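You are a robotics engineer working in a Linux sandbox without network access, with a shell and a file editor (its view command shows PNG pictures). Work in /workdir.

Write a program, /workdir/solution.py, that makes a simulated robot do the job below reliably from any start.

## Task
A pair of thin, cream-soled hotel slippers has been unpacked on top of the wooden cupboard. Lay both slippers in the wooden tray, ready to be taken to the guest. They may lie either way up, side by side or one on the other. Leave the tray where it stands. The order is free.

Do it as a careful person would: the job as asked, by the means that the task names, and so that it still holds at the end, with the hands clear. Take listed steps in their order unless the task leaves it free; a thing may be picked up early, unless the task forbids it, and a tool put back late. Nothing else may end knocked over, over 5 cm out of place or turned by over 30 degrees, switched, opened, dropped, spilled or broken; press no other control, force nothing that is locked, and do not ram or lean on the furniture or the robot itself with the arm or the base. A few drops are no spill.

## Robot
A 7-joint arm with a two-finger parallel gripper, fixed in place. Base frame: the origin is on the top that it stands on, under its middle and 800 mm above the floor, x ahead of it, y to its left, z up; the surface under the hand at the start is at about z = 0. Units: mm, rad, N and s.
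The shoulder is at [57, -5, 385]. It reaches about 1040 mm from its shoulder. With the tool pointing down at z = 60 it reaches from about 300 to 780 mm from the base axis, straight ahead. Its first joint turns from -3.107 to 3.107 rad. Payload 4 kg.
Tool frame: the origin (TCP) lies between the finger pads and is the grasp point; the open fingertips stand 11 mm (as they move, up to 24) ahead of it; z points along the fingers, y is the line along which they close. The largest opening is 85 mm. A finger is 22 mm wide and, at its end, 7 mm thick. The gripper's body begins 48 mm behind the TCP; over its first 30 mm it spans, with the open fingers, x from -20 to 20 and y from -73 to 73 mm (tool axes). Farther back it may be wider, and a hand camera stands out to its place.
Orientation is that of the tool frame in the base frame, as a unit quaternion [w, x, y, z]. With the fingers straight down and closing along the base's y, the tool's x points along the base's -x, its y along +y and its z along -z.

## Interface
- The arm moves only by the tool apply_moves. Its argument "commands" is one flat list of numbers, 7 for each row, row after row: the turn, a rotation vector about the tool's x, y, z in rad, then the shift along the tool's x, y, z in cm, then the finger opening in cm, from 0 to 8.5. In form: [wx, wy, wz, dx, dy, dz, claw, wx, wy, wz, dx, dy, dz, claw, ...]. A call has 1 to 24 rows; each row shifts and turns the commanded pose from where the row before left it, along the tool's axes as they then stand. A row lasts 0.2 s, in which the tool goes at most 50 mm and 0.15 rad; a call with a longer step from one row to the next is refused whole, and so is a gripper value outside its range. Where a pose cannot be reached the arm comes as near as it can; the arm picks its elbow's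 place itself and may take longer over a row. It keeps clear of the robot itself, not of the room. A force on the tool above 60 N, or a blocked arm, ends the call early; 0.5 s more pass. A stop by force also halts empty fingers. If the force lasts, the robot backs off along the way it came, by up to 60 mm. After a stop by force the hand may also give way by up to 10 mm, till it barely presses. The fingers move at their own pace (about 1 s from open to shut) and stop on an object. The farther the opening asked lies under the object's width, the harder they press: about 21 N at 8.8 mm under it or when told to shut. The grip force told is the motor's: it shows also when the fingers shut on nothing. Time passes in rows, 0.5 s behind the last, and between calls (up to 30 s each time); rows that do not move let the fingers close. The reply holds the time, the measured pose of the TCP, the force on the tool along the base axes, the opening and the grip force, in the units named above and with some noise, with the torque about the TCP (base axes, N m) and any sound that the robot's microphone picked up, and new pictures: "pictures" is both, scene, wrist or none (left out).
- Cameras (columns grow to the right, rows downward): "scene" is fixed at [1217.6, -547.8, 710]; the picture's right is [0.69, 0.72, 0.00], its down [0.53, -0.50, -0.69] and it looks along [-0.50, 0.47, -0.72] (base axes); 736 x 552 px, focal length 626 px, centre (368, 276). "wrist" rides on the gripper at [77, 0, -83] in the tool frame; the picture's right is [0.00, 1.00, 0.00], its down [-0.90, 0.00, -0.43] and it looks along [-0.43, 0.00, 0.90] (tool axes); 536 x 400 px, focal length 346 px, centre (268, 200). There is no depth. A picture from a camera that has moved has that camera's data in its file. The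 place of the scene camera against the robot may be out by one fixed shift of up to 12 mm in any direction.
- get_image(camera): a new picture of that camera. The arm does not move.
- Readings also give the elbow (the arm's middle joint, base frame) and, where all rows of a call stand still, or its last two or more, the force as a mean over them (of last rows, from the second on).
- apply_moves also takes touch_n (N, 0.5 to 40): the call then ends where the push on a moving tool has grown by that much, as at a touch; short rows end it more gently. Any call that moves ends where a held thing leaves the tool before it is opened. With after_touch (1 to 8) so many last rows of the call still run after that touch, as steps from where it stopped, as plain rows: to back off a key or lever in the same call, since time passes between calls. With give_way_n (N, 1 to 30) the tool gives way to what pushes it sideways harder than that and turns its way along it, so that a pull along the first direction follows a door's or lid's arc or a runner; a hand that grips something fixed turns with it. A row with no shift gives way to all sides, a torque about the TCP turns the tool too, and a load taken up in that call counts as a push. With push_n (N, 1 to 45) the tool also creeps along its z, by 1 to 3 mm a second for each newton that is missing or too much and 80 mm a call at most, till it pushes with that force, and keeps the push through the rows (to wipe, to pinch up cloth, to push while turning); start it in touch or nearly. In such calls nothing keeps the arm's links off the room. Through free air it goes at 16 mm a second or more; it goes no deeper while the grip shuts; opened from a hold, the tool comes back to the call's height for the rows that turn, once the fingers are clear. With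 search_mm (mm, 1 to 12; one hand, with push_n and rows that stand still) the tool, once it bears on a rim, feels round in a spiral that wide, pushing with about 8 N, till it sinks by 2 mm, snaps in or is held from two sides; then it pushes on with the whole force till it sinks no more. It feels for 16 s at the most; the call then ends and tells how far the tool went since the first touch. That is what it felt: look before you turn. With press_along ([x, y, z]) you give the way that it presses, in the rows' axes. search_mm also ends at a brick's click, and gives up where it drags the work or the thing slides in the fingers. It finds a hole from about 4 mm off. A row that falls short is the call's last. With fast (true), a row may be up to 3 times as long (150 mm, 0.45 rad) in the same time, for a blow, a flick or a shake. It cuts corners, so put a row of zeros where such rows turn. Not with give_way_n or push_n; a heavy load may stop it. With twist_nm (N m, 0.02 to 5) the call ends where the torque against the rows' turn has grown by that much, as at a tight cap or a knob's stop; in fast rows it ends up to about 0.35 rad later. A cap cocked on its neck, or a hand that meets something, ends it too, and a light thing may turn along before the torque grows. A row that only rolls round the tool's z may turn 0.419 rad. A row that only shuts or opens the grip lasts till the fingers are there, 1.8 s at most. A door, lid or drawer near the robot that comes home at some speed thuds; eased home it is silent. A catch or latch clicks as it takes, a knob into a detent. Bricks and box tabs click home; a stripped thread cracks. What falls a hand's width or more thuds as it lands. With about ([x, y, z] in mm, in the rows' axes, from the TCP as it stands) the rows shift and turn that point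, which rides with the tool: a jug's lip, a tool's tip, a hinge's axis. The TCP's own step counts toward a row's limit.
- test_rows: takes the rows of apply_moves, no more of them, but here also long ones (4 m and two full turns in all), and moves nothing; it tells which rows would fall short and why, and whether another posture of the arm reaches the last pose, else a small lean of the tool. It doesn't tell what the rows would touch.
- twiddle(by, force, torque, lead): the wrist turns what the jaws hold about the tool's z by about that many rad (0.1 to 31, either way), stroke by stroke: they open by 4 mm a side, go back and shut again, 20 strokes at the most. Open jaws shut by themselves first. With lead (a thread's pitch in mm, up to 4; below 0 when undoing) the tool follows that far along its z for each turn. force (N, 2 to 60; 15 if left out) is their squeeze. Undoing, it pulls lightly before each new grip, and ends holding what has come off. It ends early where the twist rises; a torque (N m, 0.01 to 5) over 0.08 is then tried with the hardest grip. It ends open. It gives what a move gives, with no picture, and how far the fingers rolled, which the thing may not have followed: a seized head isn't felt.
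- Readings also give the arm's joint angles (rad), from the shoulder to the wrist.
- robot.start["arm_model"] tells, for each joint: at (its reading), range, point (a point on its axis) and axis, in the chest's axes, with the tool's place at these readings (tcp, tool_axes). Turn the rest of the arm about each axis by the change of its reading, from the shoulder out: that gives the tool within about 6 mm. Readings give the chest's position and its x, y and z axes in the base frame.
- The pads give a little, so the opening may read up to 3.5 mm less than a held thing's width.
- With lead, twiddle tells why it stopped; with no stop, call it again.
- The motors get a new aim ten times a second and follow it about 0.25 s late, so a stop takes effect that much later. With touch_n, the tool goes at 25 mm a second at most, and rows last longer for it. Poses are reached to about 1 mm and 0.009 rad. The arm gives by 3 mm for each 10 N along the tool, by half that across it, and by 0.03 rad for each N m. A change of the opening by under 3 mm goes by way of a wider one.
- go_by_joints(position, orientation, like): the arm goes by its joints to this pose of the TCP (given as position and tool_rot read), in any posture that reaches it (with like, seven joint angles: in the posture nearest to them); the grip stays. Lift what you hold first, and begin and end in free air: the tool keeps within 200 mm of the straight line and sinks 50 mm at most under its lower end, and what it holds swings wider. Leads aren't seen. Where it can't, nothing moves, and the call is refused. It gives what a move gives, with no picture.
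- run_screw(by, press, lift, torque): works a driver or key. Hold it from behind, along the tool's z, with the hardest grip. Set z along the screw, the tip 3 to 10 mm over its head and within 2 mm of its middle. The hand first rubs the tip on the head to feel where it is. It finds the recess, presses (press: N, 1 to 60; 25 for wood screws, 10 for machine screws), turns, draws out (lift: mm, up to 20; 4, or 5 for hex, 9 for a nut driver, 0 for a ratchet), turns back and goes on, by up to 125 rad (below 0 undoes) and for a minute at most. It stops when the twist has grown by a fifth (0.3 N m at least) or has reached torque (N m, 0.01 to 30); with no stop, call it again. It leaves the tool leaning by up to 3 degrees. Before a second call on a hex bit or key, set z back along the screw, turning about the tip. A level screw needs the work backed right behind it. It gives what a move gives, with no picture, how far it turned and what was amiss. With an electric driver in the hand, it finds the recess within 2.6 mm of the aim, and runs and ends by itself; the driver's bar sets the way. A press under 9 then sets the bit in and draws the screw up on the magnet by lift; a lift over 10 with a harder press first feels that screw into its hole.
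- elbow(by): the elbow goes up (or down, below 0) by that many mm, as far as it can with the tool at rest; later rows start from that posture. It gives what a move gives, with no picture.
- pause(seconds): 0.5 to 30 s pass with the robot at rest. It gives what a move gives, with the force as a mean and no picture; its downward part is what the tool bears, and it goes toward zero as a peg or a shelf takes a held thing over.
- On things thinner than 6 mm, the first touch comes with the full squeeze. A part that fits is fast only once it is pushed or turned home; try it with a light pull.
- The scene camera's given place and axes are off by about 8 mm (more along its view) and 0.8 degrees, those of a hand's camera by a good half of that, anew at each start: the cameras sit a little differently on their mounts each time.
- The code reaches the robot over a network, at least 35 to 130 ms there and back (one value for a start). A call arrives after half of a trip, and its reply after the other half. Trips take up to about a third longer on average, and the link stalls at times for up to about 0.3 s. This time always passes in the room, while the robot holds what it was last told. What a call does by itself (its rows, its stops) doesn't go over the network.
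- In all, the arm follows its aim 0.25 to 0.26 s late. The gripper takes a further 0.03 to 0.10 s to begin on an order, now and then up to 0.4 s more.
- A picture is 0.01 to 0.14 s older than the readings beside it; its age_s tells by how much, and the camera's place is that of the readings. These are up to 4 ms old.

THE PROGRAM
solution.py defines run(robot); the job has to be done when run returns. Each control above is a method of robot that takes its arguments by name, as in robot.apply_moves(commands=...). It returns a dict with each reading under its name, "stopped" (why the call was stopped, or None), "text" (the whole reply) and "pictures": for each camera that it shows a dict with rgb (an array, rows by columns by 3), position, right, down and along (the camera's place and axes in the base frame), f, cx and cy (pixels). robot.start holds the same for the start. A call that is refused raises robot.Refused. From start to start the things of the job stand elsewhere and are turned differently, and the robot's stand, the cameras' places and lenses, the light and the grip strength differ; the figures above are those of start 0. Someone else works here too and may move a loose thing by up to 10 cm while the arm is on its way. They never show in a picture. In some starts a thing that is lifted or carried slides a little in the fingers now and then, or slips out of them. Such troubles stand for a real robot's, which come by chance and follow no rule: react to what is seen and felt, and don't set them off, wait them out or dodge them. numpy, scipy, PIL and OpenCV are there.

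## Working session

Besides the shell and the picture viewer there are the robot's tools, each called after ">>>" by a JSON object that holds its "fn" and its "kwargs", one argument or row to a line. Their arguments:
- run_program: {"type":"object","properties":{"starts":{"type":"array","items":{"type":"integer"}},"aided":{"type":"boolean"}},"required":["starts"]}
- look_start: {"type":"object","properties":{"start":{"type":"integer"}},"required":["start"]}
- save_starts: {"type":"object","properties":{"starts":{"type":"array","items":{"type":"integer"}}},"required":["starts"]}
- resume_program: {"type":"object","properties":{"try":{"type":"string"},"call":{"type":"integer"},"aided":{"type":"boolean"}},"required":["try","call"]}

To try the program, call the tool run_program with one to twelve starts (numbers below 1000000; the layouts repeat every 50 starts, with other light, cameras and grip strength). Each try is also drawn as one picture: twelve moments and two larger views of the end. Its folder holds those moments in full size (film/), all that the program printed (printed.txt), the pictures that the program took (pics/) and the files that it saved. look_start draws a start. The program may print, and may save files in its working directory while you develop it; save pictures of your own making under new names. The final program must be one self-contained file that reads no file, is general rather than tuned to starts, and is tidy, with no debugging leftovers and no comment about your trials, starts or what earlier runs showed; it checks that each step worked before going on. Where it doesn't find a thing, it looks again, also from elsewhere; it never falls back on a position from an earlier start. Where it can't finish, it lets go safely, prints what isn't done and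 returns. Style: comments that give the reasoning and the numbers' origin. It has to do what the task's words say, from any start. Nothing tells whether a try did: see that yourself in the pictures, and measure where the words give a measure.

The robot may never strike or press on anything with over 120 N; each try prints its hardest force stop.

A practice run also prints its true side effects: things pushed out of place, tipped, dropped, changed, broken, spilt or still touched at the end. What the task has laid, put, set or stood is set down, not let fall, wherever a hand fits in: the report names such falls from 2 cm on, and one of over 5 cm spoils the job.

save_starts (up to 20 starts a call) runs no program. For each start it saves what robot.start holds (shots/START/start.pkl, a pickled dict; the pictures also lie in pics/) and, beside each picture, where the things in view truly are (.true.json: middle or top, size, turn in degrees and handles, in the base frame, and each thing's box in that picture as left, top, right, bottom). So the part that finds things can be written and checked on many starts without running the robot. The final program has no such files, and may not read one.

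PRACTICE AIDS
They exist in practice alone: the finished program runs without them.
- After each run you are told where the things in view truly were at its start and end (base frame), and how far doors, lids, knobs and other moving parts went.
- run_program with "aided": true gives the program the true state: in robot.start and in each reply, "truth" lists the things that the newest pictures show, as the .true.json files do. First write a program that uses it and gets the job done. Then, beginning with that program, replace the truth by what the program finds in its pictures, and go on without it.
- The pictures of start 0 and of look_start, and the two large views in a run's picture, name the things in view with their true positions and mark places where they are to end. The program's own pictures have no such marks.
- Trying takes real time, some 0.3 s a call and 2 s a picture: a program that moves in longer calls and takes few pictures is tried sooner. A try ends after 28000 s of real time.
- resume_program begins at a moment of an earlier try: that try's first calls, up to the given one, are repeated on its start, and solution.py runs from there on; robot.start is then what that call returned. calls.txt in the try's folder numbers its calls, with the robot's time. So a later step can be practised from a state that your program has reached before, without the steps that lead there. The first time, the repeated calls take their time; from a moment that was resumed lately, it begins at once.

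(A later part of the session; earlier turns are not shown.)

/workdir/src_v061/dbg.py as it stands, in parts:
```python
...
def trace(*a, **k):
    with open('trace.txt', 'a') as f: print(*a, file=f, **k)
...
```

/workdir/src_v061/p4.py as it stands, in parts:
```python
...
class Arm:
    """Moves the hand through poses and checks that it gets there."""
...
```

View /workdir/ends_061.png

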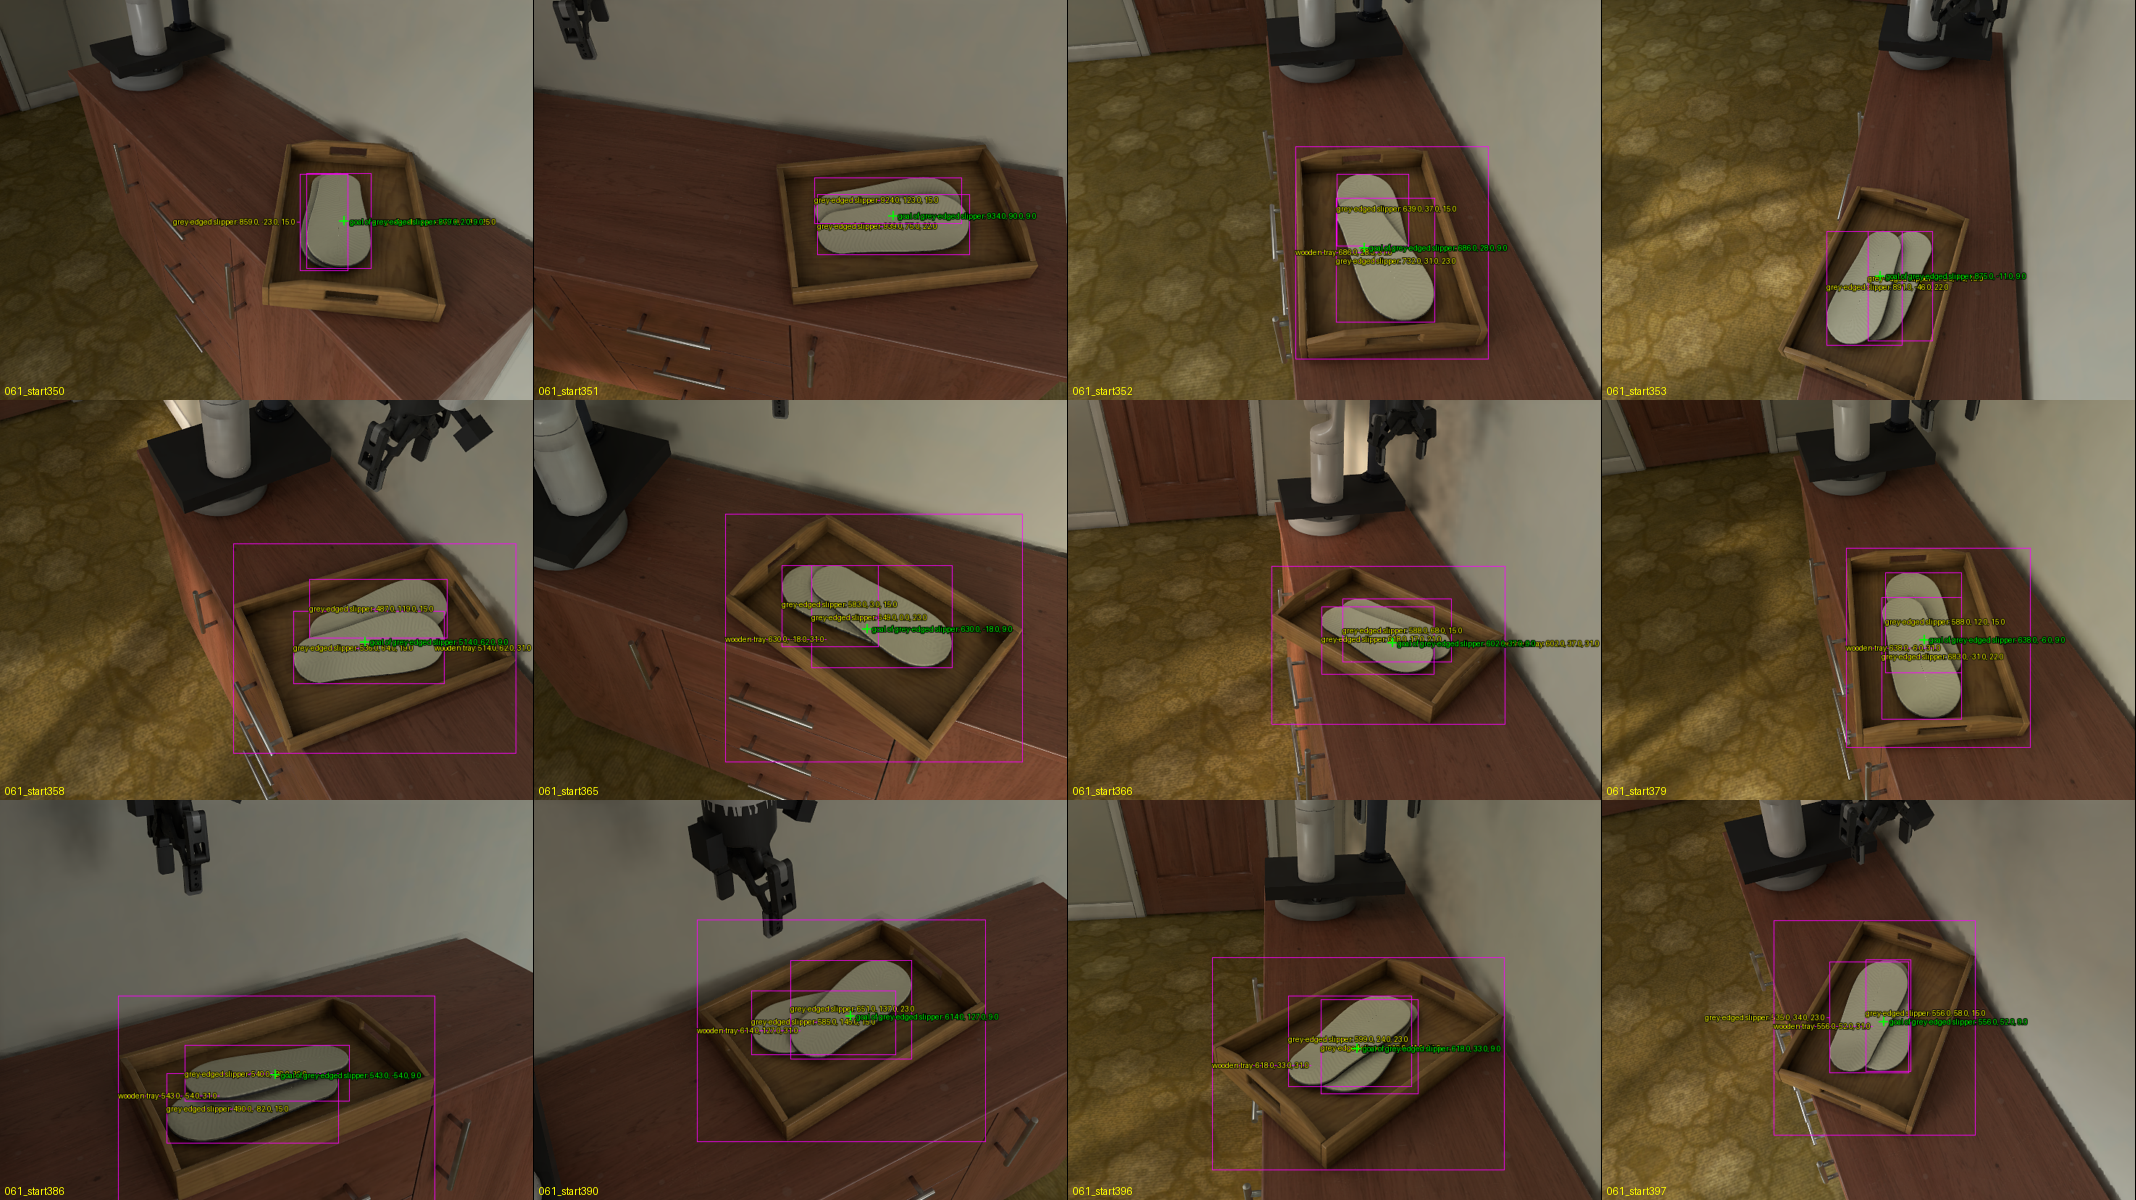

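>>> {"fn": "run_program", "kwargs": {
  "starts": [354,355,356,357,359,360,361,362,363,364,367,368]
}}

```text
start 354: the program ran to its end; ended at 158 s after 74 calls; force stops 0; side effects: none; picture: runs/062_start354/film.png
truly, at the start (base frame, mm): grey-edged slipper middle [362.0, -28.0, 6.0]; tea tray top [838.0, 76.0, 9.0], turned -21.0 degrees; grey-edged slipper middle [358.0, 119.0, 6.0]
truly, at the end (base frame, mm): grey-edged slipper middle [831.0, 62.0, 23.0]; tea tray top [838.0, 76.0, 9.0], turned -22.0 degrees; grey-edged slipper middle [842.0, 92.0, 15.0]
truly, parts that move: top amenity cupboard drawer slides from 0 (shut) to 308 (open) mm: 0 at the start, 0 to 0 on the way, 0 at the end; middle amenity cupboard drawer slides from 0 (shut) to 308 (open) mm: 0 at the start, 0 to 0 on the way, 0 at the end; left amenity cupboard door turns from 0 (shut) to 108 (open) degrees: 0 at the start, 0 to 0 on the way, 0 at the end
Both slippers lie in the tray.

start 355: the program ran to its end; ended at 195 s after 95 calls; force stops 0; side effects: none; picture: runs/062_start355/film.png
truly, at the start (base frame, mm): grey-edged slipper middle [312.0, -78.0, 6.0]; tea tray top [850.0, 12.0, 9.0], turned 21.0 degrees; grey-edged slipper middle [308.0, 69.0, 6.0]
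truly, at the end (base frame, mm): grey-edged slipper middle [853.0, 13.0, 24.0]; tea tray top [850.0, 12.0, 9.0], turned 21.0 degrees; grey-edged slipper middle [846.0, 25.0, 15.0]
truly, parts that move: top amenity cupboard drawer slides from 0 (shut) to 308 (open) mm: 0 at the start, 0 to 0 on the way, 0 at the end
Both slippers lie in the tray.

start 356: the program ran to its end; ended at 269 s after 147 calls; force stops 0; side effects: none; picture: runs/062_start356/film.png
truly, at the start (base frame, mm): grey-edged slipper middle [326.0, -36.0, 6.0]; tea tray top [600.0, 39.0, 13.0], turned 104.0 degrees; grey-edged slipper middle [329.0, 125.0, 6.0]; wooden tray middle [600.0, 39.0, 35.0], turned 104.0 degrees
truly, at the end (base frame, mm): grey-edged slipper middle [601.0, 19.0, 15.0]; tea tray top [592.0, 35.0, 9.0], turned 105.0 degrees; grey-edged slipper middle [552.0, 71.0, 23.0]; wooden tray middle [592.0, 35.0, 31.0], turned 105.0 degrees
truly, parts that move: left amenity cupboard door turns from 0 (shut) to 108 (open) degrees: 0 at the start, 0 to 0 on the way, 0 at the end
Both slippers lie in the tray.

start 357: the program ran to its end; ended at 144 s after 74 calls; force stops 0; side effects: none; picture: runs/062_start357/film.png
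truly, at the start (base frame, mm): grey-edged slipper middle [310.0, -27.0, 6.0]; tea tray top [630.0, 87.0, 9.0], turned -162.0 degrees; grey-edged slipper middle [221.0, 93.0, 6.0]
truly, at the end (base frame, mm): grey-edged slipper middle [674.0, 104.0, 23.0]; tea tray top [641.0, 91.0, 9.0], turned -162.0 degrees; grey-edged slipper middle [590.0, 98.0, 15.0]; wooden tray middle [641.0, 91.0, 31.0], turned -162.0 degrees
truly, parts that move: top amenity cupboard drawer slides from 0 (shut) to 308 (open) mm: 0 at the start, 0 to 0 on the way, 0 at the end; left amenity cupboard door turns from 0 (shut) to 108 (open) degrees: 0 at the start, 0 to 0 on the way, 0 at the end; middle amenity cupboard drawer slides from 0 (shut) to 308 (open) mm: 0 at the start, 0 to 0 on the way, 0 at the end
Both slippers lie in the tray.

start 359: the program ran to its end; ended at 100 s after 43 calls; force stops 0; side effects: slipper grey upper is still touched; picture: runs/062_start359/film.png
truly, at the start (base frame, mm): grey-edged slipper middle [362.0, -28.0, 6.0]; tea tray top [643.0, 39.0, 9.0], turned -93.0 degrees; grey-edged slipper middle [355.0, 119.0, 6.0]
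truly, at the end (base frame, mm): grey-edged slipper middle [641.0, 36.0, 16.0]; tea tray top [643.0, 39.0, 9.0], turned -93.0 degrees; grey-edged slipper middle [355.0, 119.0, 6.0]; wooden tray middle [643.0, 39.0, 31.0], turned -93.0 degrees; top amenity cupboard drawer middle [550.0, 3.0, -170.0], slid to 0.0 (shut 0.0, open 308.0); middle amenity cupboard drawer middle [550.0, 3.0, -406.0], slid to 0.0 (shut 0.0, open 308.0)
truly, parts that move: top amenity cupboard drawer slides from 0 (shut) to 308 (open) mm: 0 at the start, 0 to 0 on the way, 0 at the end; left amenity cupboard door turns from 0 (shut) to 108 (open) degrees: 0 at the start, 0 to 0 on the way, 0 at the end; middle amenity cupboard drawer slides from 0 (shut) to 308 (open) mm: 0 at the start, 0 to 0 on the way, 0 at the end
Not done: a slipper sticks between the open fingers, and would fall if the hand left.

start 360: the program ran to its end; ended at 143 s after 71 calls; force stops 0; side effects: none; picture: runs/062_start360/film.png
truly, at the start (base frame, mm): grey-edged slipper middle [316.0, -40.0, 16.0]; tea tray top [651.0, -11.0, 12.0], turned -179.0 degrees; grey-edged slipper middle [268.0, 123.0, 6.0]; wooden tray middle [651.0, -11.0, 34.0], turned -179.0 degrees
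truly, at the end (base frame, mm): grey-edged slipper middle [704.0, -10.0, 22.0]; tea tray top [661.0, -8.0, 9.0], turned -179.0 degrees; grey-edged slipper middle [620.0, 21.0, 15.0]; wooden tray middle [661.0, -8.0, 31.0], turned -179.0 degrees
truly, parts that move: top amenity cupboard drawer slides from 0 (shut) to 308 (open) mm: 0 at the start, 0 to 0 on the way, 0 at the end; left amenity cupboard door turns from 0 (shut) to 108 (open) degrees: 0 at the start, 0 to 0 on the way, 0 at the end; middle amenity cupboard drawer slides from 0 (shut) to 308 (open) mm: 0 at the start, 0 to 0 on the way, 0 at the end
Both slippers lie in the tray.

start 361: the program ran to its end; ended at 161 s after 73 calls; force stops 0; side effects: none; picture: runs/062_start361/film.png
truly, at the start (base frame, mm): grey-edged slipper middle [362.0, -28.0, 6.0]; tea tray top [717.0, 51.0, 9.0], turned -75.0 degrees; grey-edged slipper middle [358.0, 119.0, 6.0]; wooden tray middle [717.0, 51.0, 31.0], turned -75.0 degrees
truly, at the end (base frame, mm): grey-edged slipper middle [731.0, 59.0, 22.0]; tea tray top [717.0, 51.0, 9.0], turned -75.0 degrees; grey-edged slipper middle [677.0, 101.0, 15.0]; wooden tray middle [717.0, 51.0, 31.0], turned -75.0 degrees
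truly, parts that move: top amenity cupboard drawer slides from 0 (shut) to 308 (open) mm: 0 at the start, 0 to 0 on the way, 0 at the end; left amenity cupboard door turns from 0 (shut) to 108 (open) degrees: 0 at the start, 0 to 0 on the way, 0 at the end
Both slippers lie in the tray.

start 362: the program ran to its end; ended at 210 s after 96 calls; force stops 0; side effects: none; picture: runs/062_start362/film.png
truly, at the start (base frame, mm): grey-edged slipper middle [362.0, -28.0, 6.0]; tea tray top [952.0, 40.0, 9.0], turned -4.0 degrees; grey-edged slipper middle [358.0, 119.0, 6.0]
truly, at the end (base frame, mm): grey-edged slipper middle [948.0, 31.0, 24.0]; tea tray top [952.0, 40.0, 9.0], turned -4.0 degrees; grey-edged slipper middle [945.0, 11.0, 15.0]
truly, parts that move: top amenity cupboard drawer slides from 0 (shut) to 308 (open) mm: 0 at the start, 0 to 0 on the way, 0 at the end; middle amenity cupboard drawer slides from 0 (shut) to 308 (open) mm: 0 at the start, 0 to 0 on the way, 0 at the end
Both slippers lie in the tray.

start 363: the program ran to its end; ended at 197 s after 94 calls; force stops 0; side effects: none; picture: runs/062_start363/film.png
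truly, at the start (base frame, mm): grey-edged slipper middle [362.0, -28.0, 6.0]; tea tray top [932.0, 91.0, 9.0], turned -172.0 degrees; grey-edged slipper middle [358.0, 119.0, 6.0]
truly, at the end (base frame, mm): grey-edged slipper middle [931.0, 124.0, 22.0]; tea tray top [932.0, 91.0, 9.0], turned -172.0 degrees; grey-edged slipper middle [937.0, 77.0, 15.0]
Both slippers lie in the tray.

start 364: the program ran to its end; ended at 268 s after 148 calls; force stops 0; side effects: none; picture: runs/062_start364/film.png
truly, at the start (base frame, mm): grey-edged slipper middle [271.0, -79.0, 6.0]; tea tray top [566.0, 135.0, 12.0], turned 174.0 degrees; grey-edged slipper middle [221.0, 116.0, 6.0]; wooden tray middle [567.0, 135.0, 34.0], turned 174.0 degrees
truly, at the end (base frame, mm): grey-edged slipper middle [568.0, 138.0, 15.0]; tea tray top [566.0, 135.0, 9.0], turned 173.0 degrees; grey-edged slipper middle [568.0, 111.0, 23.0]; wooden tray middle [566.0, 135.0, 31.0], turned 173.0 degrees
truly, parts that move: top amenity cupboard drawer slides from 0 (shut) to 308 (open) mm: 0 at the start, 0 to 0 on the way, 0 at the end; left amenity cupboard door turns from 0 (shut) to 108 (open) degrees: 0 at the start, 0 to 0 on the way, 0 at the end
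Trying again: the slipper has swung down between the fingers.
Both slippers lie in the tray.

start 367: the program ran to its end; ended at 159 s after 74 calls; force stops 0; side effects: none; picture: runs/062_start367/film.png
truly, at the start (base frame, mm): grey-edged slipper middle [312.0, -78.0, 6.0]; tea tray top [776.0, -29.0, 9.0], turned 97.0 degrees; grey-edged slipper middle [308.0, 69.0, 6.0]; wooden tray middle [776.0, -29.0, 31.0], turned 97.0 degrees
truly, at the end (base frame, mm): grey-edged slipper middle [774.0, -32.0, 23.0]; tea tray top [776.0, -29.0, 9.0], turned 97.0 degrees; grey-edged slipper middle [755.0, 15.0, 15.0]
truly, parts that move: top amenity cupboard drawer slides from 0 (shut) to 308 (open) mm: 0 at the start, 0 to 0 on the way, 0 at the end; middle amenity cupboard drawer slides from 0 (shut) to 308 (open) mm: 0 at the start, 0 to 0 on the way, 0 at the end; left amenity cupboard door turns from 0 (shut) to 108 (open) degrees: 0 at the start, 0 to 0 on the way, 0 at the end
Both slippers lie in the tray.

start 368: the program ran to its end; ended at 193 s after 95 calls; force stops 0; side effects: none; picture: runs/062_start368/film.png
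truly, at the start (base frame, mm): grey-edged slipper middle [312.0, -28.0, 6.0]; tea tray top [882.0, 45.0, 9.0], turned 127.0 degrees; grey-edged slipper middle [308.0, 119.0, 6.0]
truly, at the end (base frame, mm): grey-edged slipper middle [884.0, 50.0, 23.0]; tea tray top [882.0, 45.0, 9.0], turned 127.0 degrees; grey-edged slipper middle [853.0, 28.0, 15.0]
truly, parts that move: top amenity cupboard drawer slides from 0 (shut) to 308 (open) mm: 0 at the start, 0 to 0 on the way, 0 at the end; middle amenity cupboard drawer slides from 0 (shut) to 308 (open) mm: 0 at the start, 0 to 0 on the way, 0 at the end
Both slippers lie in the tray.
```

>>> {"fn": "run_program", "kwargs": {
  "starts": [369,370,371,372,373,374,375,376,377,378,380,381]
}}

```text
start 369: the program ran to its end; ended at 205 s after 95 calls; force stops 0; side effects: none; picture: runs/063_start369/film.png
truly, at the start (base frame, mm): grey-edged slipper middle [362.0, -28.0, 6.0]; tea tray top [910.0, -24.0, 9.0], turned -6.0 degrees; grey-edged slipper middle [358.0, 119.0, 6.0]
truly, at the end (base frame, mm): grey-edged slipper middle [914.0, 6.0, 23.0]; tea tray top [910.0, -24.0, 9.0], turned -6.0 degrees; grey-edged slipper middle [912.0, -30.0, 15.0]
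truly, parts that move: top amenity cupboard drawer slides from 0 (shut) to 308 (open) mm: 0 at the start, 0 to 0 on the way, 0 at the end
Both slippers lie in the tray.

start 370: the program ran to its end; ended at 198 s after 95 calls; force stops 0; side effects: none; picture: runs/063_start370/film.png
truly, at the start (base frame, mm): grey-edged slipper middle [362.0, -78.0, 6.0]; tea tray top [953.0, 6.0, 9.0], turned -6.0 degrees; grey-edged slipper middle [358.0, 69.0, 6.0]
truly, at the end (base frame, mm): grey-edged slipper middle [952.0, -21.0, 22.0]; tea tray top [953.0, 6.0, 9.0], turned -6.0 degrees; grey-edged slipper middle [959.0, 21.0, 15.0]
truly, parts that move: top amenity cupboard drawer slides from 0 (shut) to 308 (open) mm: 0 at the start, 0 to 0 on the way, 0 at the end; left amenity cupboard door turns from 0 (shut) to 108 (open) degrees: 0 at the start, 0 to 0 on the way, 0 at the end
Both slippers lie in the tray.

start 371: the program ran to its end; ended at 237 s after 128 calls; force stops 0; side effects: none; picture: runs/063_start371/film.png
truly, at the start (base frame, mm): grey-edged slipper middle [328.0, -85.0, 6.0]; tea tray top [654.0, 98.0, 13.0], turned 0.0 degrees; grey-edged slipper middle [335.0, 111.0, 6.0]; wooden tray middle [654.0, 98.0, 35.0], turned 0.0 degrees
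truly, at the end (base frame, mm): grey-edged slipper middle [652.0, 80.0, 15.0]; tea tray top [655.0, 97.0, 9.0], turned -1.0 degrees; grey-edged slipper middle [671.0, 134.0, 20.0]; wooden tray middle [655.0, 97.0, 31.0], turned -1.0 degrees
truly, parts that move: top amenity cupboard drawer slides from 0 (shut) to 308 (open) mm: 0 at the start, 0 to 0 on the way, 0 at the end; left amenity cupboard door turns from 0 (shut) to 108 (open) degrees: 0 at the start, 0 to 0 on the way, 0 at the end
Both slippers lie in the tray.

start 372: the program ran to its end; ended at 161 s after 76 calls; force stops 0; side effects: none; picture: runs/063_start372/film.png
truly, at the start (base frame, mm): grey-edged slipper middle [362.0, -28.0, 6.0]; tea tray top [863.0, 80.0, 9.0], turned -5.0 degrees; grey-edged slipper middle [358.0, 119.0, 6.0]; wooden tray middle [863.0, 80.0, 31.0], turned -5.0 degrees; top amenity cupboard drawer middle [550.0, 3.0, -170.0], slid to 0.0 (shut 0.0, open 308.0)
truly, at the end (base frame, mm): grey-edged slipper middle [862.0, 64.0, 15.0]; tea tray top [863.0, 80.0, 9.0], turned -5.0 degrees; grey-edged slipper middle [865.0, 93.0, 23.0]
truly, parts that move: top amenity cupboard drawer slides from 0 (shut) to 308 (open) mm: 0 at the start, 0 to 0 on the way, 0 at the end; left amenity cupboard door turns from 0 (shut) to 108 (open) degrees: 0 at the start, 0 to 0 on the way, 0 at the end
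Both slippers lie in the tray.

start 373: the program ran to its end; ended at 154 s after 73 calls; force stops 0; side effects: none; picture: runs/063_start373/film.png
truly, at the start (base frame, mm): grey-edged slipper middle [362.0, -28.0, 6.0]; tea tray top [688.0, 68.0, 9.0], turned 87.0 degrees; grey-edged slipper middle [358.0, 119.0, 6.0]; wooden tray middle [688.0, 68.0, 31.0], turned 87.0 degrees
truly, at the end (base frame, mm): grey-edged slipper middle [712.0, 71.0, 22.0]; tea tray top [688.0, 68.0, 9.0], turned 87.0 degrees; grey-edged slipper middle [665.0, 120.0, 15.0]; wooden tray middle [688.0, 68.0, 31.0], turned 87.0 degrees
truly, parts that move: top amenity cupboard drawer slides from 0 (shut) to 308 (open) mm: 0 at the start, 0 to 0 on the way, 0 at the end; middle amenity cupboard drawer slides from 0 (shut) to 308 (open) mm: 0 at the start, 0 to 0 on the way, 0 at the end; left amenity cupboard door turns from 0 (shut) to 108 (open) degrees: 0 at the start, 0 to 0 on the way, 0 at the end
Both slippers lie in the tray.

start 374: the program ran to its end; ended at 194 s after 94 calls; force stops 0; side effects: none; picture: runs/063_start374/film.png
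truly, at the start (base frame, mm): grey-edged slipper middle [28.0, 362.0, 6.0]; tea tray top [-21.0, 897.0, 9.0], turned -70.0 degrees; grey-edged slipper middle [-119.0, 358.0, 6.0]
truly, at the end (base frame, mm): grey-edged slipper middle [-37.0, 891.0, 24.0]; tea tray top [-21.0, 897.0, 9.0], turned -70.0 degrees; grey-edged slipper middle [-50.0, 885.0, 15.0]
truly, parts that move: top amenity cupboard drawer slides from 0 (shut) to 308 (open) mm: 0 at the start, 0 to 0 on the way, 0 at the end; middle amenity cupboard drawer slides from 0 (shut) to 308 (open) mm: 0 at the start, 0 to 0 on the way, 0 at the end
Both slippers lie in the tray.

start 375: the program ran to its end; ended at 159 s after 77 calls; force stops 0; side effects: none; picture: runs/063_start375/film.png
truly, at the start (base frame, mm): grey-edged slipper middle [359.0, -27.0, 6.0]; tea tray top [727.0, 38.0, 9.0], turned 162.0 degrees; grey-edged slipper middle [358.0, 119.0, 6.0]
truly, at the end (base frame, mm): grey-edged slipper middle [770.0, 21.0, 23.0]; tea tray top [736.0, 39.0, 9.0], turned 163.0 degrees; grey-edged slipper middle [683.0, 33.0, 15.0]
truly, parts that move: top amenity cupboard drawer slides from 0 (shut) to 308 (open) mm: 0 at the start, 0 to 0 on the way, 0 at the end; left amenity cupboard door turns from 0 (shut) to 108 (open) degrees: 0 at the start, 0 to 0 on the way, 0 at the end
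Both slippers lie in the tray.

start 376: the program ran to its end; ended at 159 s after 75 calls; force stops 0; side effects: none; picture: runs/063_start376/film.png
truly, at the start (base frame, mm): grey-edged slipper middle [362.0, -78.0, 6.0]; tea tray top [825.0, -20.0, 9.0], turned 102.0 degrees; grey-edged slipper middle [358.0, 69.0, 6.0]
truly, at the end (base frame, mm): grey-edged slipper middle [806.0, -69.0, 24.0]; tea tray top [825.0, -20.0, 9.0], turned 102.0 degrees; grey-edged slipper middle [814.0, -23.0, 15.0]
truly, parts that move: left amenity cupboard door turns from 0 (shut) to 108 (open) degrees: 0 at the start, 0 to 0 on the way, 0 at the end
Both slippers lie in the tray.

start 377: the program ran to its end; ended at 266 s after 142 calls; force stops 0; side effects: none; picture: runs/063_start377/film.png
truly, at the start (base frame, mm): grey-edged slipper middle [342.0, -29.0, 6.0]; tea tray top [679.0, 75.0, 13.0], turned 169.0 degrees; grey-edged slipper middle [333.0, 120.0, 6.0]
truly, at the end (base frame, mm): grey-edged slipper middle [729.0, 84.0, 22.0]; tea tray top [678.0, 75.0, 9.0], turned 169.0 degrees; grey-edged slipper middle [637.0, 67.0, 15.0]; wooden tray middle [678.0, 75.0, 31.0], turned 169.0 degrees
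truly, parts that move: top amenity cupboard drawer slides from 0 (shut) to 308 (open) mm: 0 at the start, 0 to 0 on the way, 0 at the end; left amenity cupboard door turns from 0 (shut) to 108 (open) degrees: 0 at the start, 0 to 0 on the way, 0 at the end
Both slippers lie in the tray.

start 378: the program ran to its end; ended at 162 s after 76 calls; force stops 0; side effects: none; picture: runs/063_start378/film.png
truly, at the start (base frame, mm): grey-edged slipper middle [312.0, -28.0, 6.0]; tea tray top [776.0, 56.0, 9.0], turned 86.0 degrees; grey-edged slipper middle [308.0, 119.0, 6.0]; wooden tray middle [776.0, 56.0, 31.0], turned 86.0 degrees
truly, at the end (base frame, mm): grey-edged slipper middle [758.0, 56.0, 23.0]; tea tray top [776.0, 56.0, 9.0], turned 86.0 degrees; grey-edged slipper middle [749.0, 91.0, 15.0]
truly, parts that move: left amenity cupboard door turns from 0 (shut) to 108 (open) degrees: 0 at the start, 0 to 0 on the way, 0 at the end
Both slippers lie in the tray.

start 380: the program ran to its end; ended at 197 s after 100 calls; force stops 0; side effects: none; picture: runs/063_start380/film.png
truly, at the start (base frame, mm): grey-edged slipper middle [312.0, -28.0, 6.0]; tea tray top [631.0, 46.0, 12.0], turned -60.0 degrees; grey-edged slipper middle [291.0, 117.0, 6.0]; wooden tray middle [632.0, 46.0, 34.0], turned -60.0 degrees
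truly, at the end (base frame, mm): grey-edged slipper middle [640.0, 48.0, 15.0]; tea tray top [630.0, 47.0, 9.0], turned -60.0 degrees; grey-edged slipper middle [611.0, 29.0, 23.0]; wooden tray middle [630.0, 47.0, 31.0], turned -60.0 degrees
truly, parts that move: top amenity cupboard drawer slides from 0 (shut) to 308 (open) mm: 0 at the start, 0 to 0 on the way, 0 at the end; left amenity cupboard door turns from 0 (shut) to 108 (open) degrees: 0 at the start, 0 to 0 on the way, 0 at the end
Both slippers lie in the tray.

start 381: the program ran to its end; ended at 186 s after 98 calls; force stops 0; side effects: none; picture: runs/063_start381/film.png
truly, at the start (base frame, mm): grey-edged slipper middle [362.0, -28.0, 6.0]; tea tray top [705.0, 86.0, 12.0], turned -167.0 degrees; grey-edged slipper middle [345.0, 116.0, 6.0]
truly, at the end (base frame, mm): grey-edged slipper middle [687.0, 68.0, 15.0]; tea tray top [704.0, 87.0, 9.0], turned -166.0 degrees; grey-edged slipper middle [694.0, 118.0, 22.0]; wooden tray middle [704.0, 87.0, 31.0], turned -166.0 degrees
truly, parts that move: top amenity cupboard drawer slides from 0 (shut) to 308 (open) mm: 0 at the start, 0 to 0 on the way, 0 at the end; left amenity cupboard door turns from 0 (shut) to 108 (open) degrees: 0 at the start, 0 to 0 on the way, 0 at the end; middle amenity cupboard drawer slides from 0 (shut) to 308 (open) mm: 0 at the start, 0 to 0 on the way, 0 at the end
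Both slippers lie in the tray.
```

View /workdir/runs/062_start359/film.png

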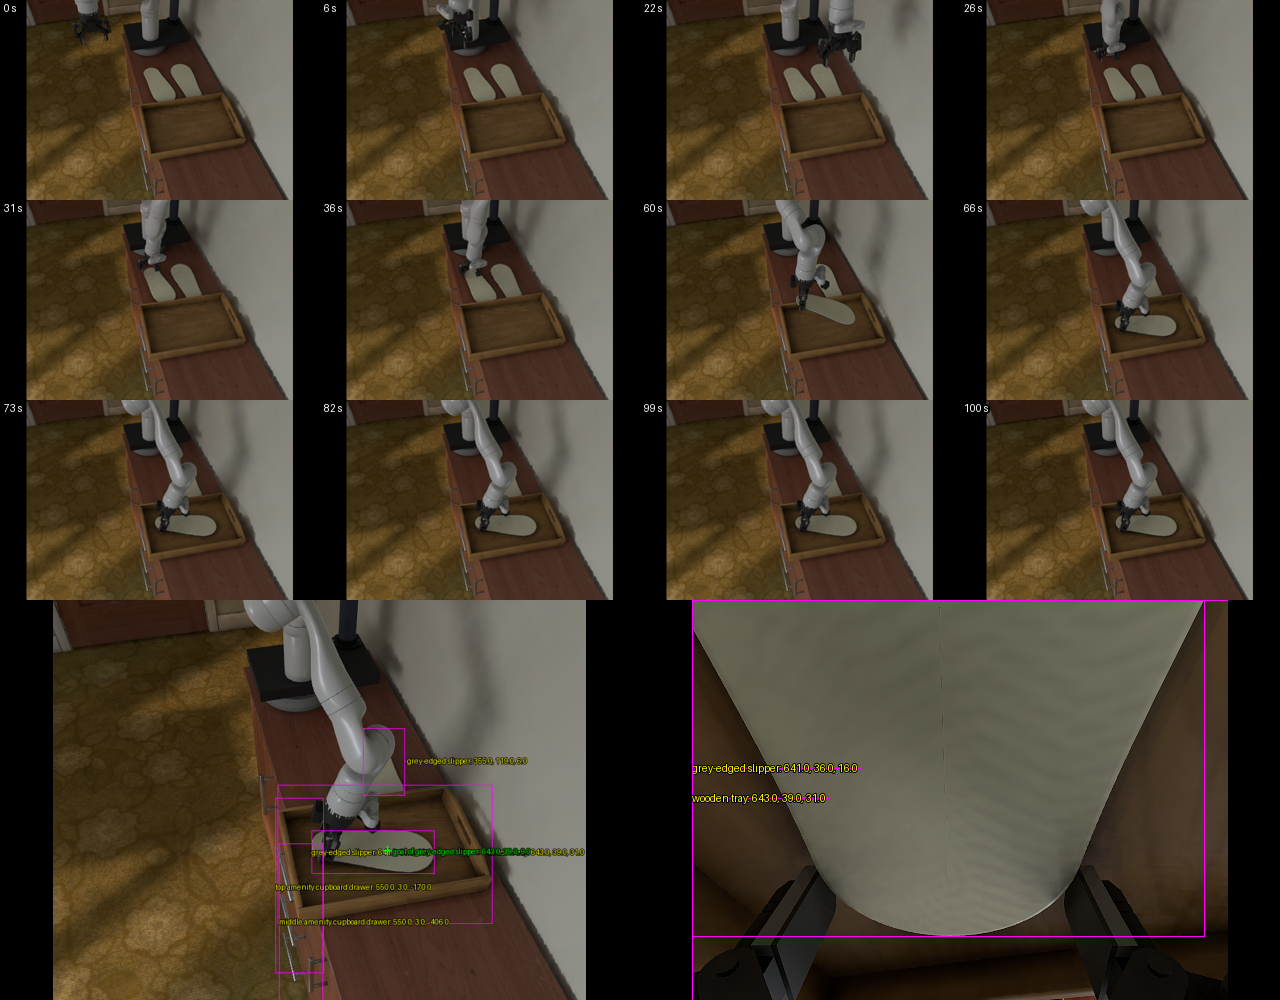

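```bash
cd /workdir && cut -c1-220 runs/062_start359/calls.txt && ls runs/062_start359 runs/062_start359/pics runs/062_start359/film && cat src/dbg.py && cat dev/mk.sh && ls dev
```

```text
1 0.8 s apply_moves
2 5.9 s apply_moves
3 8.5 s apply_moves
4 9.5 s apply_moves
5 9.6 s get_image
6 12.1 s apply_moves
7 13.1 s apply_moves
8 13.2 s get_image
9 21.7 s test_rows
10 25.5 s apply_moves
11 25.6 s get_image
12 26.3 s get_image
13 27.2 s apply_moves
14 30.7 s apply_moves
15 31.7 s apply_moves
16 33.7 s apply_moves
17 35.5 s apply_moves
18 36.5 s apply_moves
19 37.8 s apply_moves
20 39.2 s apply_moves
21 41.2 s apply_moves
22 41.3 s get_image
23 59.8 s apply_moves
24 59.9 s get_image
25 62.0 s apply_moves
26 66.4 s apply_moves
27 67.3 s apply_moves
28 69.5 s apply_moves
29 70.7 s apply_moves
30 73.1 s apply_moves
31 74.1 s apply_moves
32 77.1 s apply_moves
33 78.0 s apply_moves
34 81.8 s apply_moves
35 82.6 s apply_moves
36 85.6 s apply_moves
37 86.6 s apply_moves
38 90.3 s apply_moves
39 91.3 s apply_moves
40 94.3 s apply_moves
41 95.3 s apply_moves
42 99.1 s apply_moves
43 100.0 s apply_moves
runs/062_start359:
calls.txt
film
film.png
pics
printed.txt
solution.py

runs/062_start359/film:
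00_0s.png
01_6s.png
02_22s.png
03_26s.png
04_31s.png
05_36s.png
06_60s.png
07_66s.png
08_73s.png
09_82s.png
10_99s.png
11_100s.png

runs/062_start359/pics:
000_scene.json
000_scene.png
000_wrist.json
000_wrist.png
006_wrist.json
006_wrist.png
010_wrist.json
010_wrist.png
014_scene.json
014_scene.png
015_wrist.json
015_wrist.png
027_wrist.json
027_wrist.png
030_scene.json
030_scene.png


np.set_printoptions(precision=1, suppress=True, linewidth=200)
LOG = []
def trace(*a, **k):
    with open('trace.txt', 'a') as f: print(*a, file=f, **k)
CUP = []
def trace_move(arm, holding):
    r = arm.reply
    holding and trace("      h", r["finger_gap"], r["grip_force"])
    for w in ("sound", "thud", "click", "heard"):
        if w in r["text"]: trace("      SOUND", r["text"][max(r["text"].find(w) - 40, 0):][:140].replace("\n", "|")); break
    if CUP and CUP[0].wall_gap(np.array(r["elbow"])) < 95:
        trace("      ELBOW %.0f nominal %.0f" % (CUP[0].wall_gap(np.array(r["elbow"])), CUP[0].wall_gap(elbow_spot(arm.aim))), np.array(r["joint angles"]), 't', r['t'])
def trace_layout(job, views, tray, outside, inside, perched):
    f = lambda l: '(%.0f %.0f %.0f)' % (l[0], l[1], np.degrees(wrap(l[2])))
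    CUP[:] = [job.cupboard]
    trace('t %.0f q' % job.arm.reply['t'], np.array(job.arm.reply['joint angles']), 'tray', f(tray), 'out', *map(f, outside), 'in', *map(f, inside), *['perched %s' % (p * [1, 1, 57.3, 1, 57.3, 57.3]) for p in perched])
    LOG.append(0)
    ims = []
    for v in views[:2]:
        im = np.uint8(255 * (v.rgb / 255) ** .7).copy()
        cv2.polylines(im, [cv2.convexHull(np.int32(v.project(tray_body(tray))))], True, (255, 255, 0), 1)
        for S, z in ((outside, 10.5), (inside, 19.5)):
            for s in S:
                cv2.polylines(im, [np.int32(v.project(at_height(laid(SOLE, s), z)) * 16)], True, (255, 0, 255), 1, shift=4)
        for p in perched: cv2.polylines(im, [np.int32(v.project(sole_at(SOLE, p)) * 16)], True, (255, 0, 0), 1, shift=4)
        ims.append(im)
    cv2.imwrite('s%02d.jpg' % len(LOG), np.hstack(ims)[:, :, ::-1])
_init = Arm.__init__
def _logged(self, robot):
    _init(self, robot)
    gbj = robot.go_by_joints
    def f(**k):
        try: return gbj(**k)
        except robot.Refused as e:
            trace(" REFUSED", e); raise
    robot.go_by_joints = f
Arm.__init__ = _logged
cd /workdir; cat src/p1.py src/p2.py src/p3.py src/p4.py src/p5.py src/dbg.py $1 > solution.py; python3 -c "import ast;ast.parse(open('solution.py').read())"
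base.py
c2.py
c3.py
c4.py
c5.py
c6.py
c7.py
c8.py
c9.py
clean.sh
cls.py
col.py
drop.py
ds.py
e1.py
e2.py
e3.py
e4.py
e5.py
e6.py
e7.py
ed.py
ends.py
ext.py
flip.py
gbj.py
geo.py
grips.py
ik.py
jl.py
jr.py
lay.py
lk.py
mk.sh
mont.py
moved.py
pv.py
rp.py
rp2.py
see.py
solution_v047.py
solution_v061.py
sq.py
st.py
stuck.py
stuck2.py
stuck3.py
sum.sh
t1.py
t34.py
tc.py
tc2.py
tde.py
tp.py
tq.py
tv.py
tw.py
util.py
wedge.py
wind.py
x1.py
xh.py
```

```bash
cd /workdir && head -50 dev/stuck3.py; echo ------; cat dev/wedge.py | head -40; echo -----; cat dev/jl.py; echo ----; cat dev/jr.py; echo ----; cat dev/rp.py; echo; cat dev/ed.py; cat dev/sum.sh
```

```text
import sys; B=sys.argv[1:]
exec(open('dev/stuck.py').read().split("\nif __name__=='__main__':")[0])
for n,(i,c,tray,S) in enumerate(cases(B[0])):
    if str(n) not in B[1:]: continue
    L=Layout(c,tray,S,[],[]); lie=S[0]; seen=[]
    L.slide_poses=lambda st,o: seen.append(st)
    list(L.winding_slides(lie)); print(f(lie),len(seen),[f(s[-1])+str(len(s)) for s in seen[:12]])
    self=L
    for states in seen[:1]:
      for spot,turn in itertools.product(SPOTS,np.arange(4)*np.pi/2):
        if spot[1] and abs(np.cos(turn))>.5: continue
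        way=sole_at(spot[None],states)[:,0]; poses=self.pressing(way[:,:2],states[:,2]+turn,way[:,2:])
        m=poses[len(poses)//2]; poses[:,3]+=self.wound(m)[3]-m[3]; pts=hand_at(poses,TIPS)
        print(spot,int(np.degrees(turn)),'reach',''.join(str(int(x)) for x in in_reach(poses)),'wound %.1f'%np.abs(self.wound(poses)[:,3]-poses[:,3]).max(),'lean',np.degrees(length(poses[:,4:])).round()[::3],'tray',self.tray_room(pts).round()[::3],'fixed',self.fixed_room(poses,pts).round()[::3])
------


_set_down = Job.set_down
def _narrow(self, *a, **k):
    arm, grip = self.arm, self.arm.grip
    arm.grip = lambda o: grip(83.8 if o == OPEN else o)
    try:
        _set_down(self, *a, **k)
    finally:
        del arm.grip
    arm.grip(OPEN)
Job.set_down = _narrow
-----

_init2 = Arm.__init__
def _logged2(self, robot):
    _init2(self, robot)
    def wrapcall(name):
        g = getattr(robot, name)
        def f(**k):
            r = g(**k)
            trace("      J", name[:5], r["t"], np.round(r["joint angles"], 2).tolist(), np.round(r["position"]).tolist(), np.round(r["elbow"]).tolist(), *(["like", np.round(k["like"], 2).tolist()] if "like" in k else []), *[x for x in r if "leant" in x])
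            return r
        setattr(robot, name, f)
    wrapcall("apply_moves"); wrapcall("go_by_joints")
Arm.__init__ = _logged2
----

_init2 = Arm.__init__
def _logged2(self, robot):
    _init2(self, robot)
    def wrapcall(name):
        g = getattr(robot, name)
        def f(**k):
            r = g(**k)
            trace("      J", name[:5], r["t"], np.round(r["joint angles"], 2).tolist(), np.round(r["position"]).tolist(), np.round(r["elbow"]).tolist(), *(["like", np.round(k["like"], 2).tolist()] if "like" in k else []), *[x for x in r if "leant" in x])
            return r
        setattr(robot, name, f)
    wrapcall("apply_moves"); wrapcall("go_by_joints")
Arm.__init__ = _logged2

_run = run
def run(robot):
    robot.start["pictures"] = robot.get_image(camera="scene")["pictures"]
    _run(robot)
----
"""replay the decisions of a run from its pictures: python3 dev/rp.py RUN"""
import sys,pickle
exec(open('dev/pv.py').read().split("if __name__")[0])
exec(open('src/p4.py').read()+open('src/p5.py').read())
def trace(*a): pass
def f(l): return '(%d %d %d)'%(l[0],l[1],np.degrees(wrap(l[2])))
def apply(lie,a,b):
    pa,pb=[finger_spots(x,TIPS).mean(0)[:2] for x in(a,b)]; d=b[3]-a[3]
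    return np.r_[pb+turned(lie[:2]-pa,d),lie[2]+d]
run=sys.argv[1]; c,G=surveys(run); print('cup',c.angle,c.left,c.right,c.wall_side)
job=Job.__new__(Job); job.just_slid=False; job.cupboard=c; LS=[]
for views in G:
    views=views[:2]; tray=find_tray(c,views); o,i,p=find_slippers(c,views,tray,None); L=Layout(c,tray,o,i,p); LS.append((tray,o,i))
    print('tray',f(tray),[f(s)+'u%d'%L.under_tray(s) for s in o],[f(s) for s in i])
    op=next(job.options(L),None)
    if op is None: print('   none'); continue
    step,lie,det,pose=op; job.just_slid=step==job.slide
    print('  ',step.__name__,f(lie),end=' ')
    if step==job.slide: print(f(apply(lie,det[0][0],det[0][-1])))
    elif step==job.pull:
        for a,b in det[1]: lie=apply(lie,a,b)
        print(len(det[1]),f(lie))
    else: print(det[0])
pickle.dump(({k:v for k,v in c.__dict__.items()},LS),open('/tmp/rp.pkl','wb'))

class F:
    def __init__(s,n): s.n=f'/workdir/src/{n}.py'; s.p=open(s.n).read()
    def sub(s,a,b):
        assert s.p.count(a)==1,(s.p.count(a),a)
        s.p=s.p.replace(a,b); return s
    def cut(s,a,b,new):
        i=s.p.index(a); j=s.p.index(b,i); s.p=s.p[:i]+new+s.p[j:]; return s
    def __enter__(s): return s
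    def __exit__(s,t,*a):
        if t is None: open(s.n,'w').write(s.p)
# usage: sh dev/sum.sh RUNPREFIX
for d in /workdir/runs/$1_*; do f=$d/trace.txt; printf "%s" "$(basename $d)"; grep -E "^pick_and|^slide|^pull|perched|toe |gap |SETBACK|ELBOW|SOUND|still held|out of reach" $f | awk '/perched/{printf " ~"} /^pick_and/{printf " P"} /^slide/{printf " S"} /^pull/{printf " U"} /  gap /{printf "(%d)",$3} /  toe /{printf " %s",$2} /SETBACK/{printf " [%s]",substr($0,9,44)} /ELBOW/{printf " E%s",$2} /SOUND/{printf " SOUND"} /still held/{printf " HELD"} /out of reach/{printf " OOR"}'; echo; done
```

```bash
cd /workdir && python3 - <<'E'
from PIL import Image
import glob
fs=sorted(glob.glob('runs/062_start359/film/*.png'))
for f in fs: print(f, Image.open(f).size)
a=[Image.open(f'runs/062_start359/pics/{n}_wrist.png').convert('RGB') for n in ('015','027')]
m=Image.new('RGB',(536*2,400))
for i,x in enumerate(a): m.paste(x,(536*i,0))
m.save('m359.png')
E
```

```text
runs/062_start359/film/00_0s.png (640, 400)
runs/062_start359/film/01_6s.png (640, 400)
runs/062_start359/film/02_22s.png (640, 400)
runs/062_start359/film/03_26s.png (640, 400)
runs/062_start359/film/04_31s.png (640, 400)
runs/062_start359/film/05_36s.png (640, 400)
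runs/062_start359/film/06_60s.png (640, 400)
runs/062_start359/film/07_66s.png (640, 400)
runs/062_start359/film/08_73s.png (640, 400)
runs/062_start359/film/09_82s.png (640, 400)
runs/062_start359/film/10_99s.png (640, 400)
runs/062_start359/film/11_100s.png (640, 400)
```

View /workdir/m359.png

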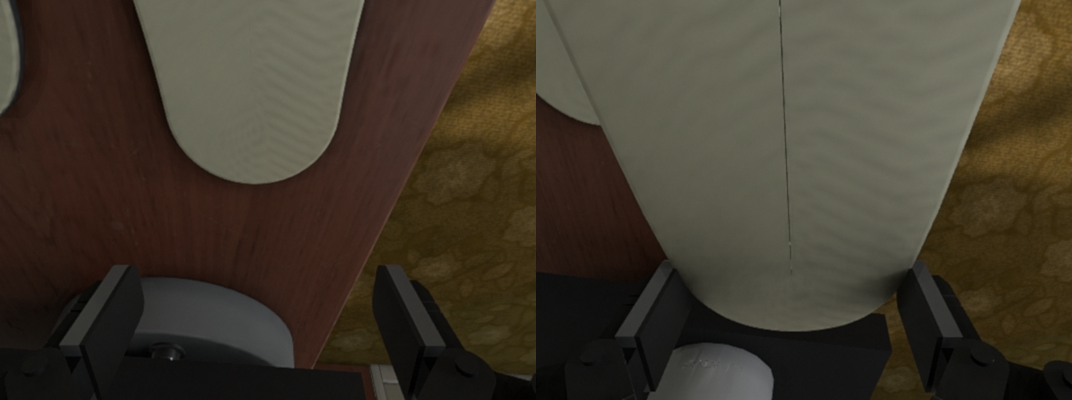

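```bash
cd /workdir && cat > dev/rl.py <<'E'

_init3 = Arm.__init__
def _logged3(self, robot):
    _init3(self, robot)
    g = robot.apply_moves
    def f(**k):
        r = g(**k)
        trace("      R", r["t"], len(k["commands"]) // 7, k.get("touch_n"), "open", k["commands"][-1], np.round(r["position"], 1).tolist(), "gap", r["finger_gap"], r["grip_force"], "F", r["contact_force"], "T", r["wrist_torque"], (r["stopped"] or "")[:50])
        return r
    robot.apply_moves = f
Arm.__init__ = _logged3
E
sh dev/mk.sh dev/rl.py; grep -n "def set_down" -A36 src/p5.py
```

```text
265:    def set_down(self, layout, lie, pose, run):
266-        """Lower the heel till it is borne, open, and make sure that the slipper stays behind.
267-
268-        If it does not, it is drawn heel first by up to `run` mm, till the tray's wall strips it off.
269-        """
270-        arm = self.arm
271-        # The shut fingertips stand 4 mm farther out than the open ones that the pose is for.
272-        touched = arm.go(moved(pose, up=6), stride=5, touch_n=3, holding=True)
273-        trace("   laid", arm.measured(arm.aim[3])[:3] - pose[:3], touched, arm.reply["contact_force"], arm.reply["finger_gap"])
274-        if touched and arm.reply["position"][2] > pose[2] + 30:
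275-            # The toe has landed and has to slide on a little.
276-            touched = arm.go(moved(pose, up=6), stride=5, touch_n=5, holding=True)
277-            trace("   laid", arm.measured(arm.aim[3])[:3] - pose[:3], touched, arm.reply["contact_force"], arm.reply["finger_gap"])
278-        if touched:
279-            arm.go(moved(arm.aim, up=2))
280-        low = arm.aim
281-        for distance in (14, run, run, run):
282-            arm.grip(OPEN)
283-            trace("   open", arm.reply["finger_gap"], arm.reply["grip_force"])
284-            # Backing toward the heel's narrow end frees a slipper that is wedged between the open fingers.
285-            backs = np.linspace(low, moved(low, -distance * unit(lie[2]), 2), distance // 2 + 1)
286-            free = (layout.room(backs, OPEN) > 2) & (stretch(backs) < 730)
287-            back = backs[np.logical_and.accumulate(free[1:]).sum()]
288-            arm.go(back, moved(back, up=28), stride=7)
289-            arm.grip(SQUEEZE)
290-            if not arm.holds():
291-                return arm.grip(OPEN)
292-            trace("   still held", arm.reply["finger_gap"], arm.reply["grip_force"])
293-            self.look()  # DBG
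294-            arm.go(back, low, stride=5, touch_n=3)
295-        arm.grip(OPEN)
296-        raise Stuck("a slipper sticks between the open fingers, and would fall if the hand left")
297-
298-    # ---- sliding
299-
300-    def press(self, pose, force):
301-        """Down onto the sole, then on by what the arm gives under that force (2.3 N a mm).
```

>>> {"fn": "run_program", "kwargs": {
  "starts": [359],
  "aided": true
}}

```text
start 359: the program ran to its end; ended at 167 s after 85 calls; force stops 0; side effects: none; picture: runs/064_start359/film.png
truly, at the start (base frame, mm): grey-edged slipper middle [362.0, -28.0, 6.0]; tea tray top [643.0, 39.0, 9.0], turned -93.0 degrees; grey-edged slipper middle [355.0, 119.0, 6.0]
truly, at the end (base frame, mm): grey-edged slipper middle [638.0, 33.0, 15.0]; tea tray top [643.0, 39.0, 9.0], turned -93.0 degrees; grey-edged slipper middle [612.0, 39.0, 23.0]; wooden tray middle [643.0, 39.0, 31.0], turned -93.0 degrees
truly, parts that move: top amenity cupboard drawer slides from 0 (shut) to 308 (open) mm: 0 at the start, 0 to 0 on the way, 0 at the end; left amenity cupboard door turns from 0 (shut) to 108 (open) degrees: 0 at the start, 0 to 0 on the way, 0 at the end; middle amenity cupboard drawer slides from 0 (shut) to 308 (open) mm: 0 at the start, 0 to 0 on the way, 0 at the end
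Both slippers lie in the tray.
```

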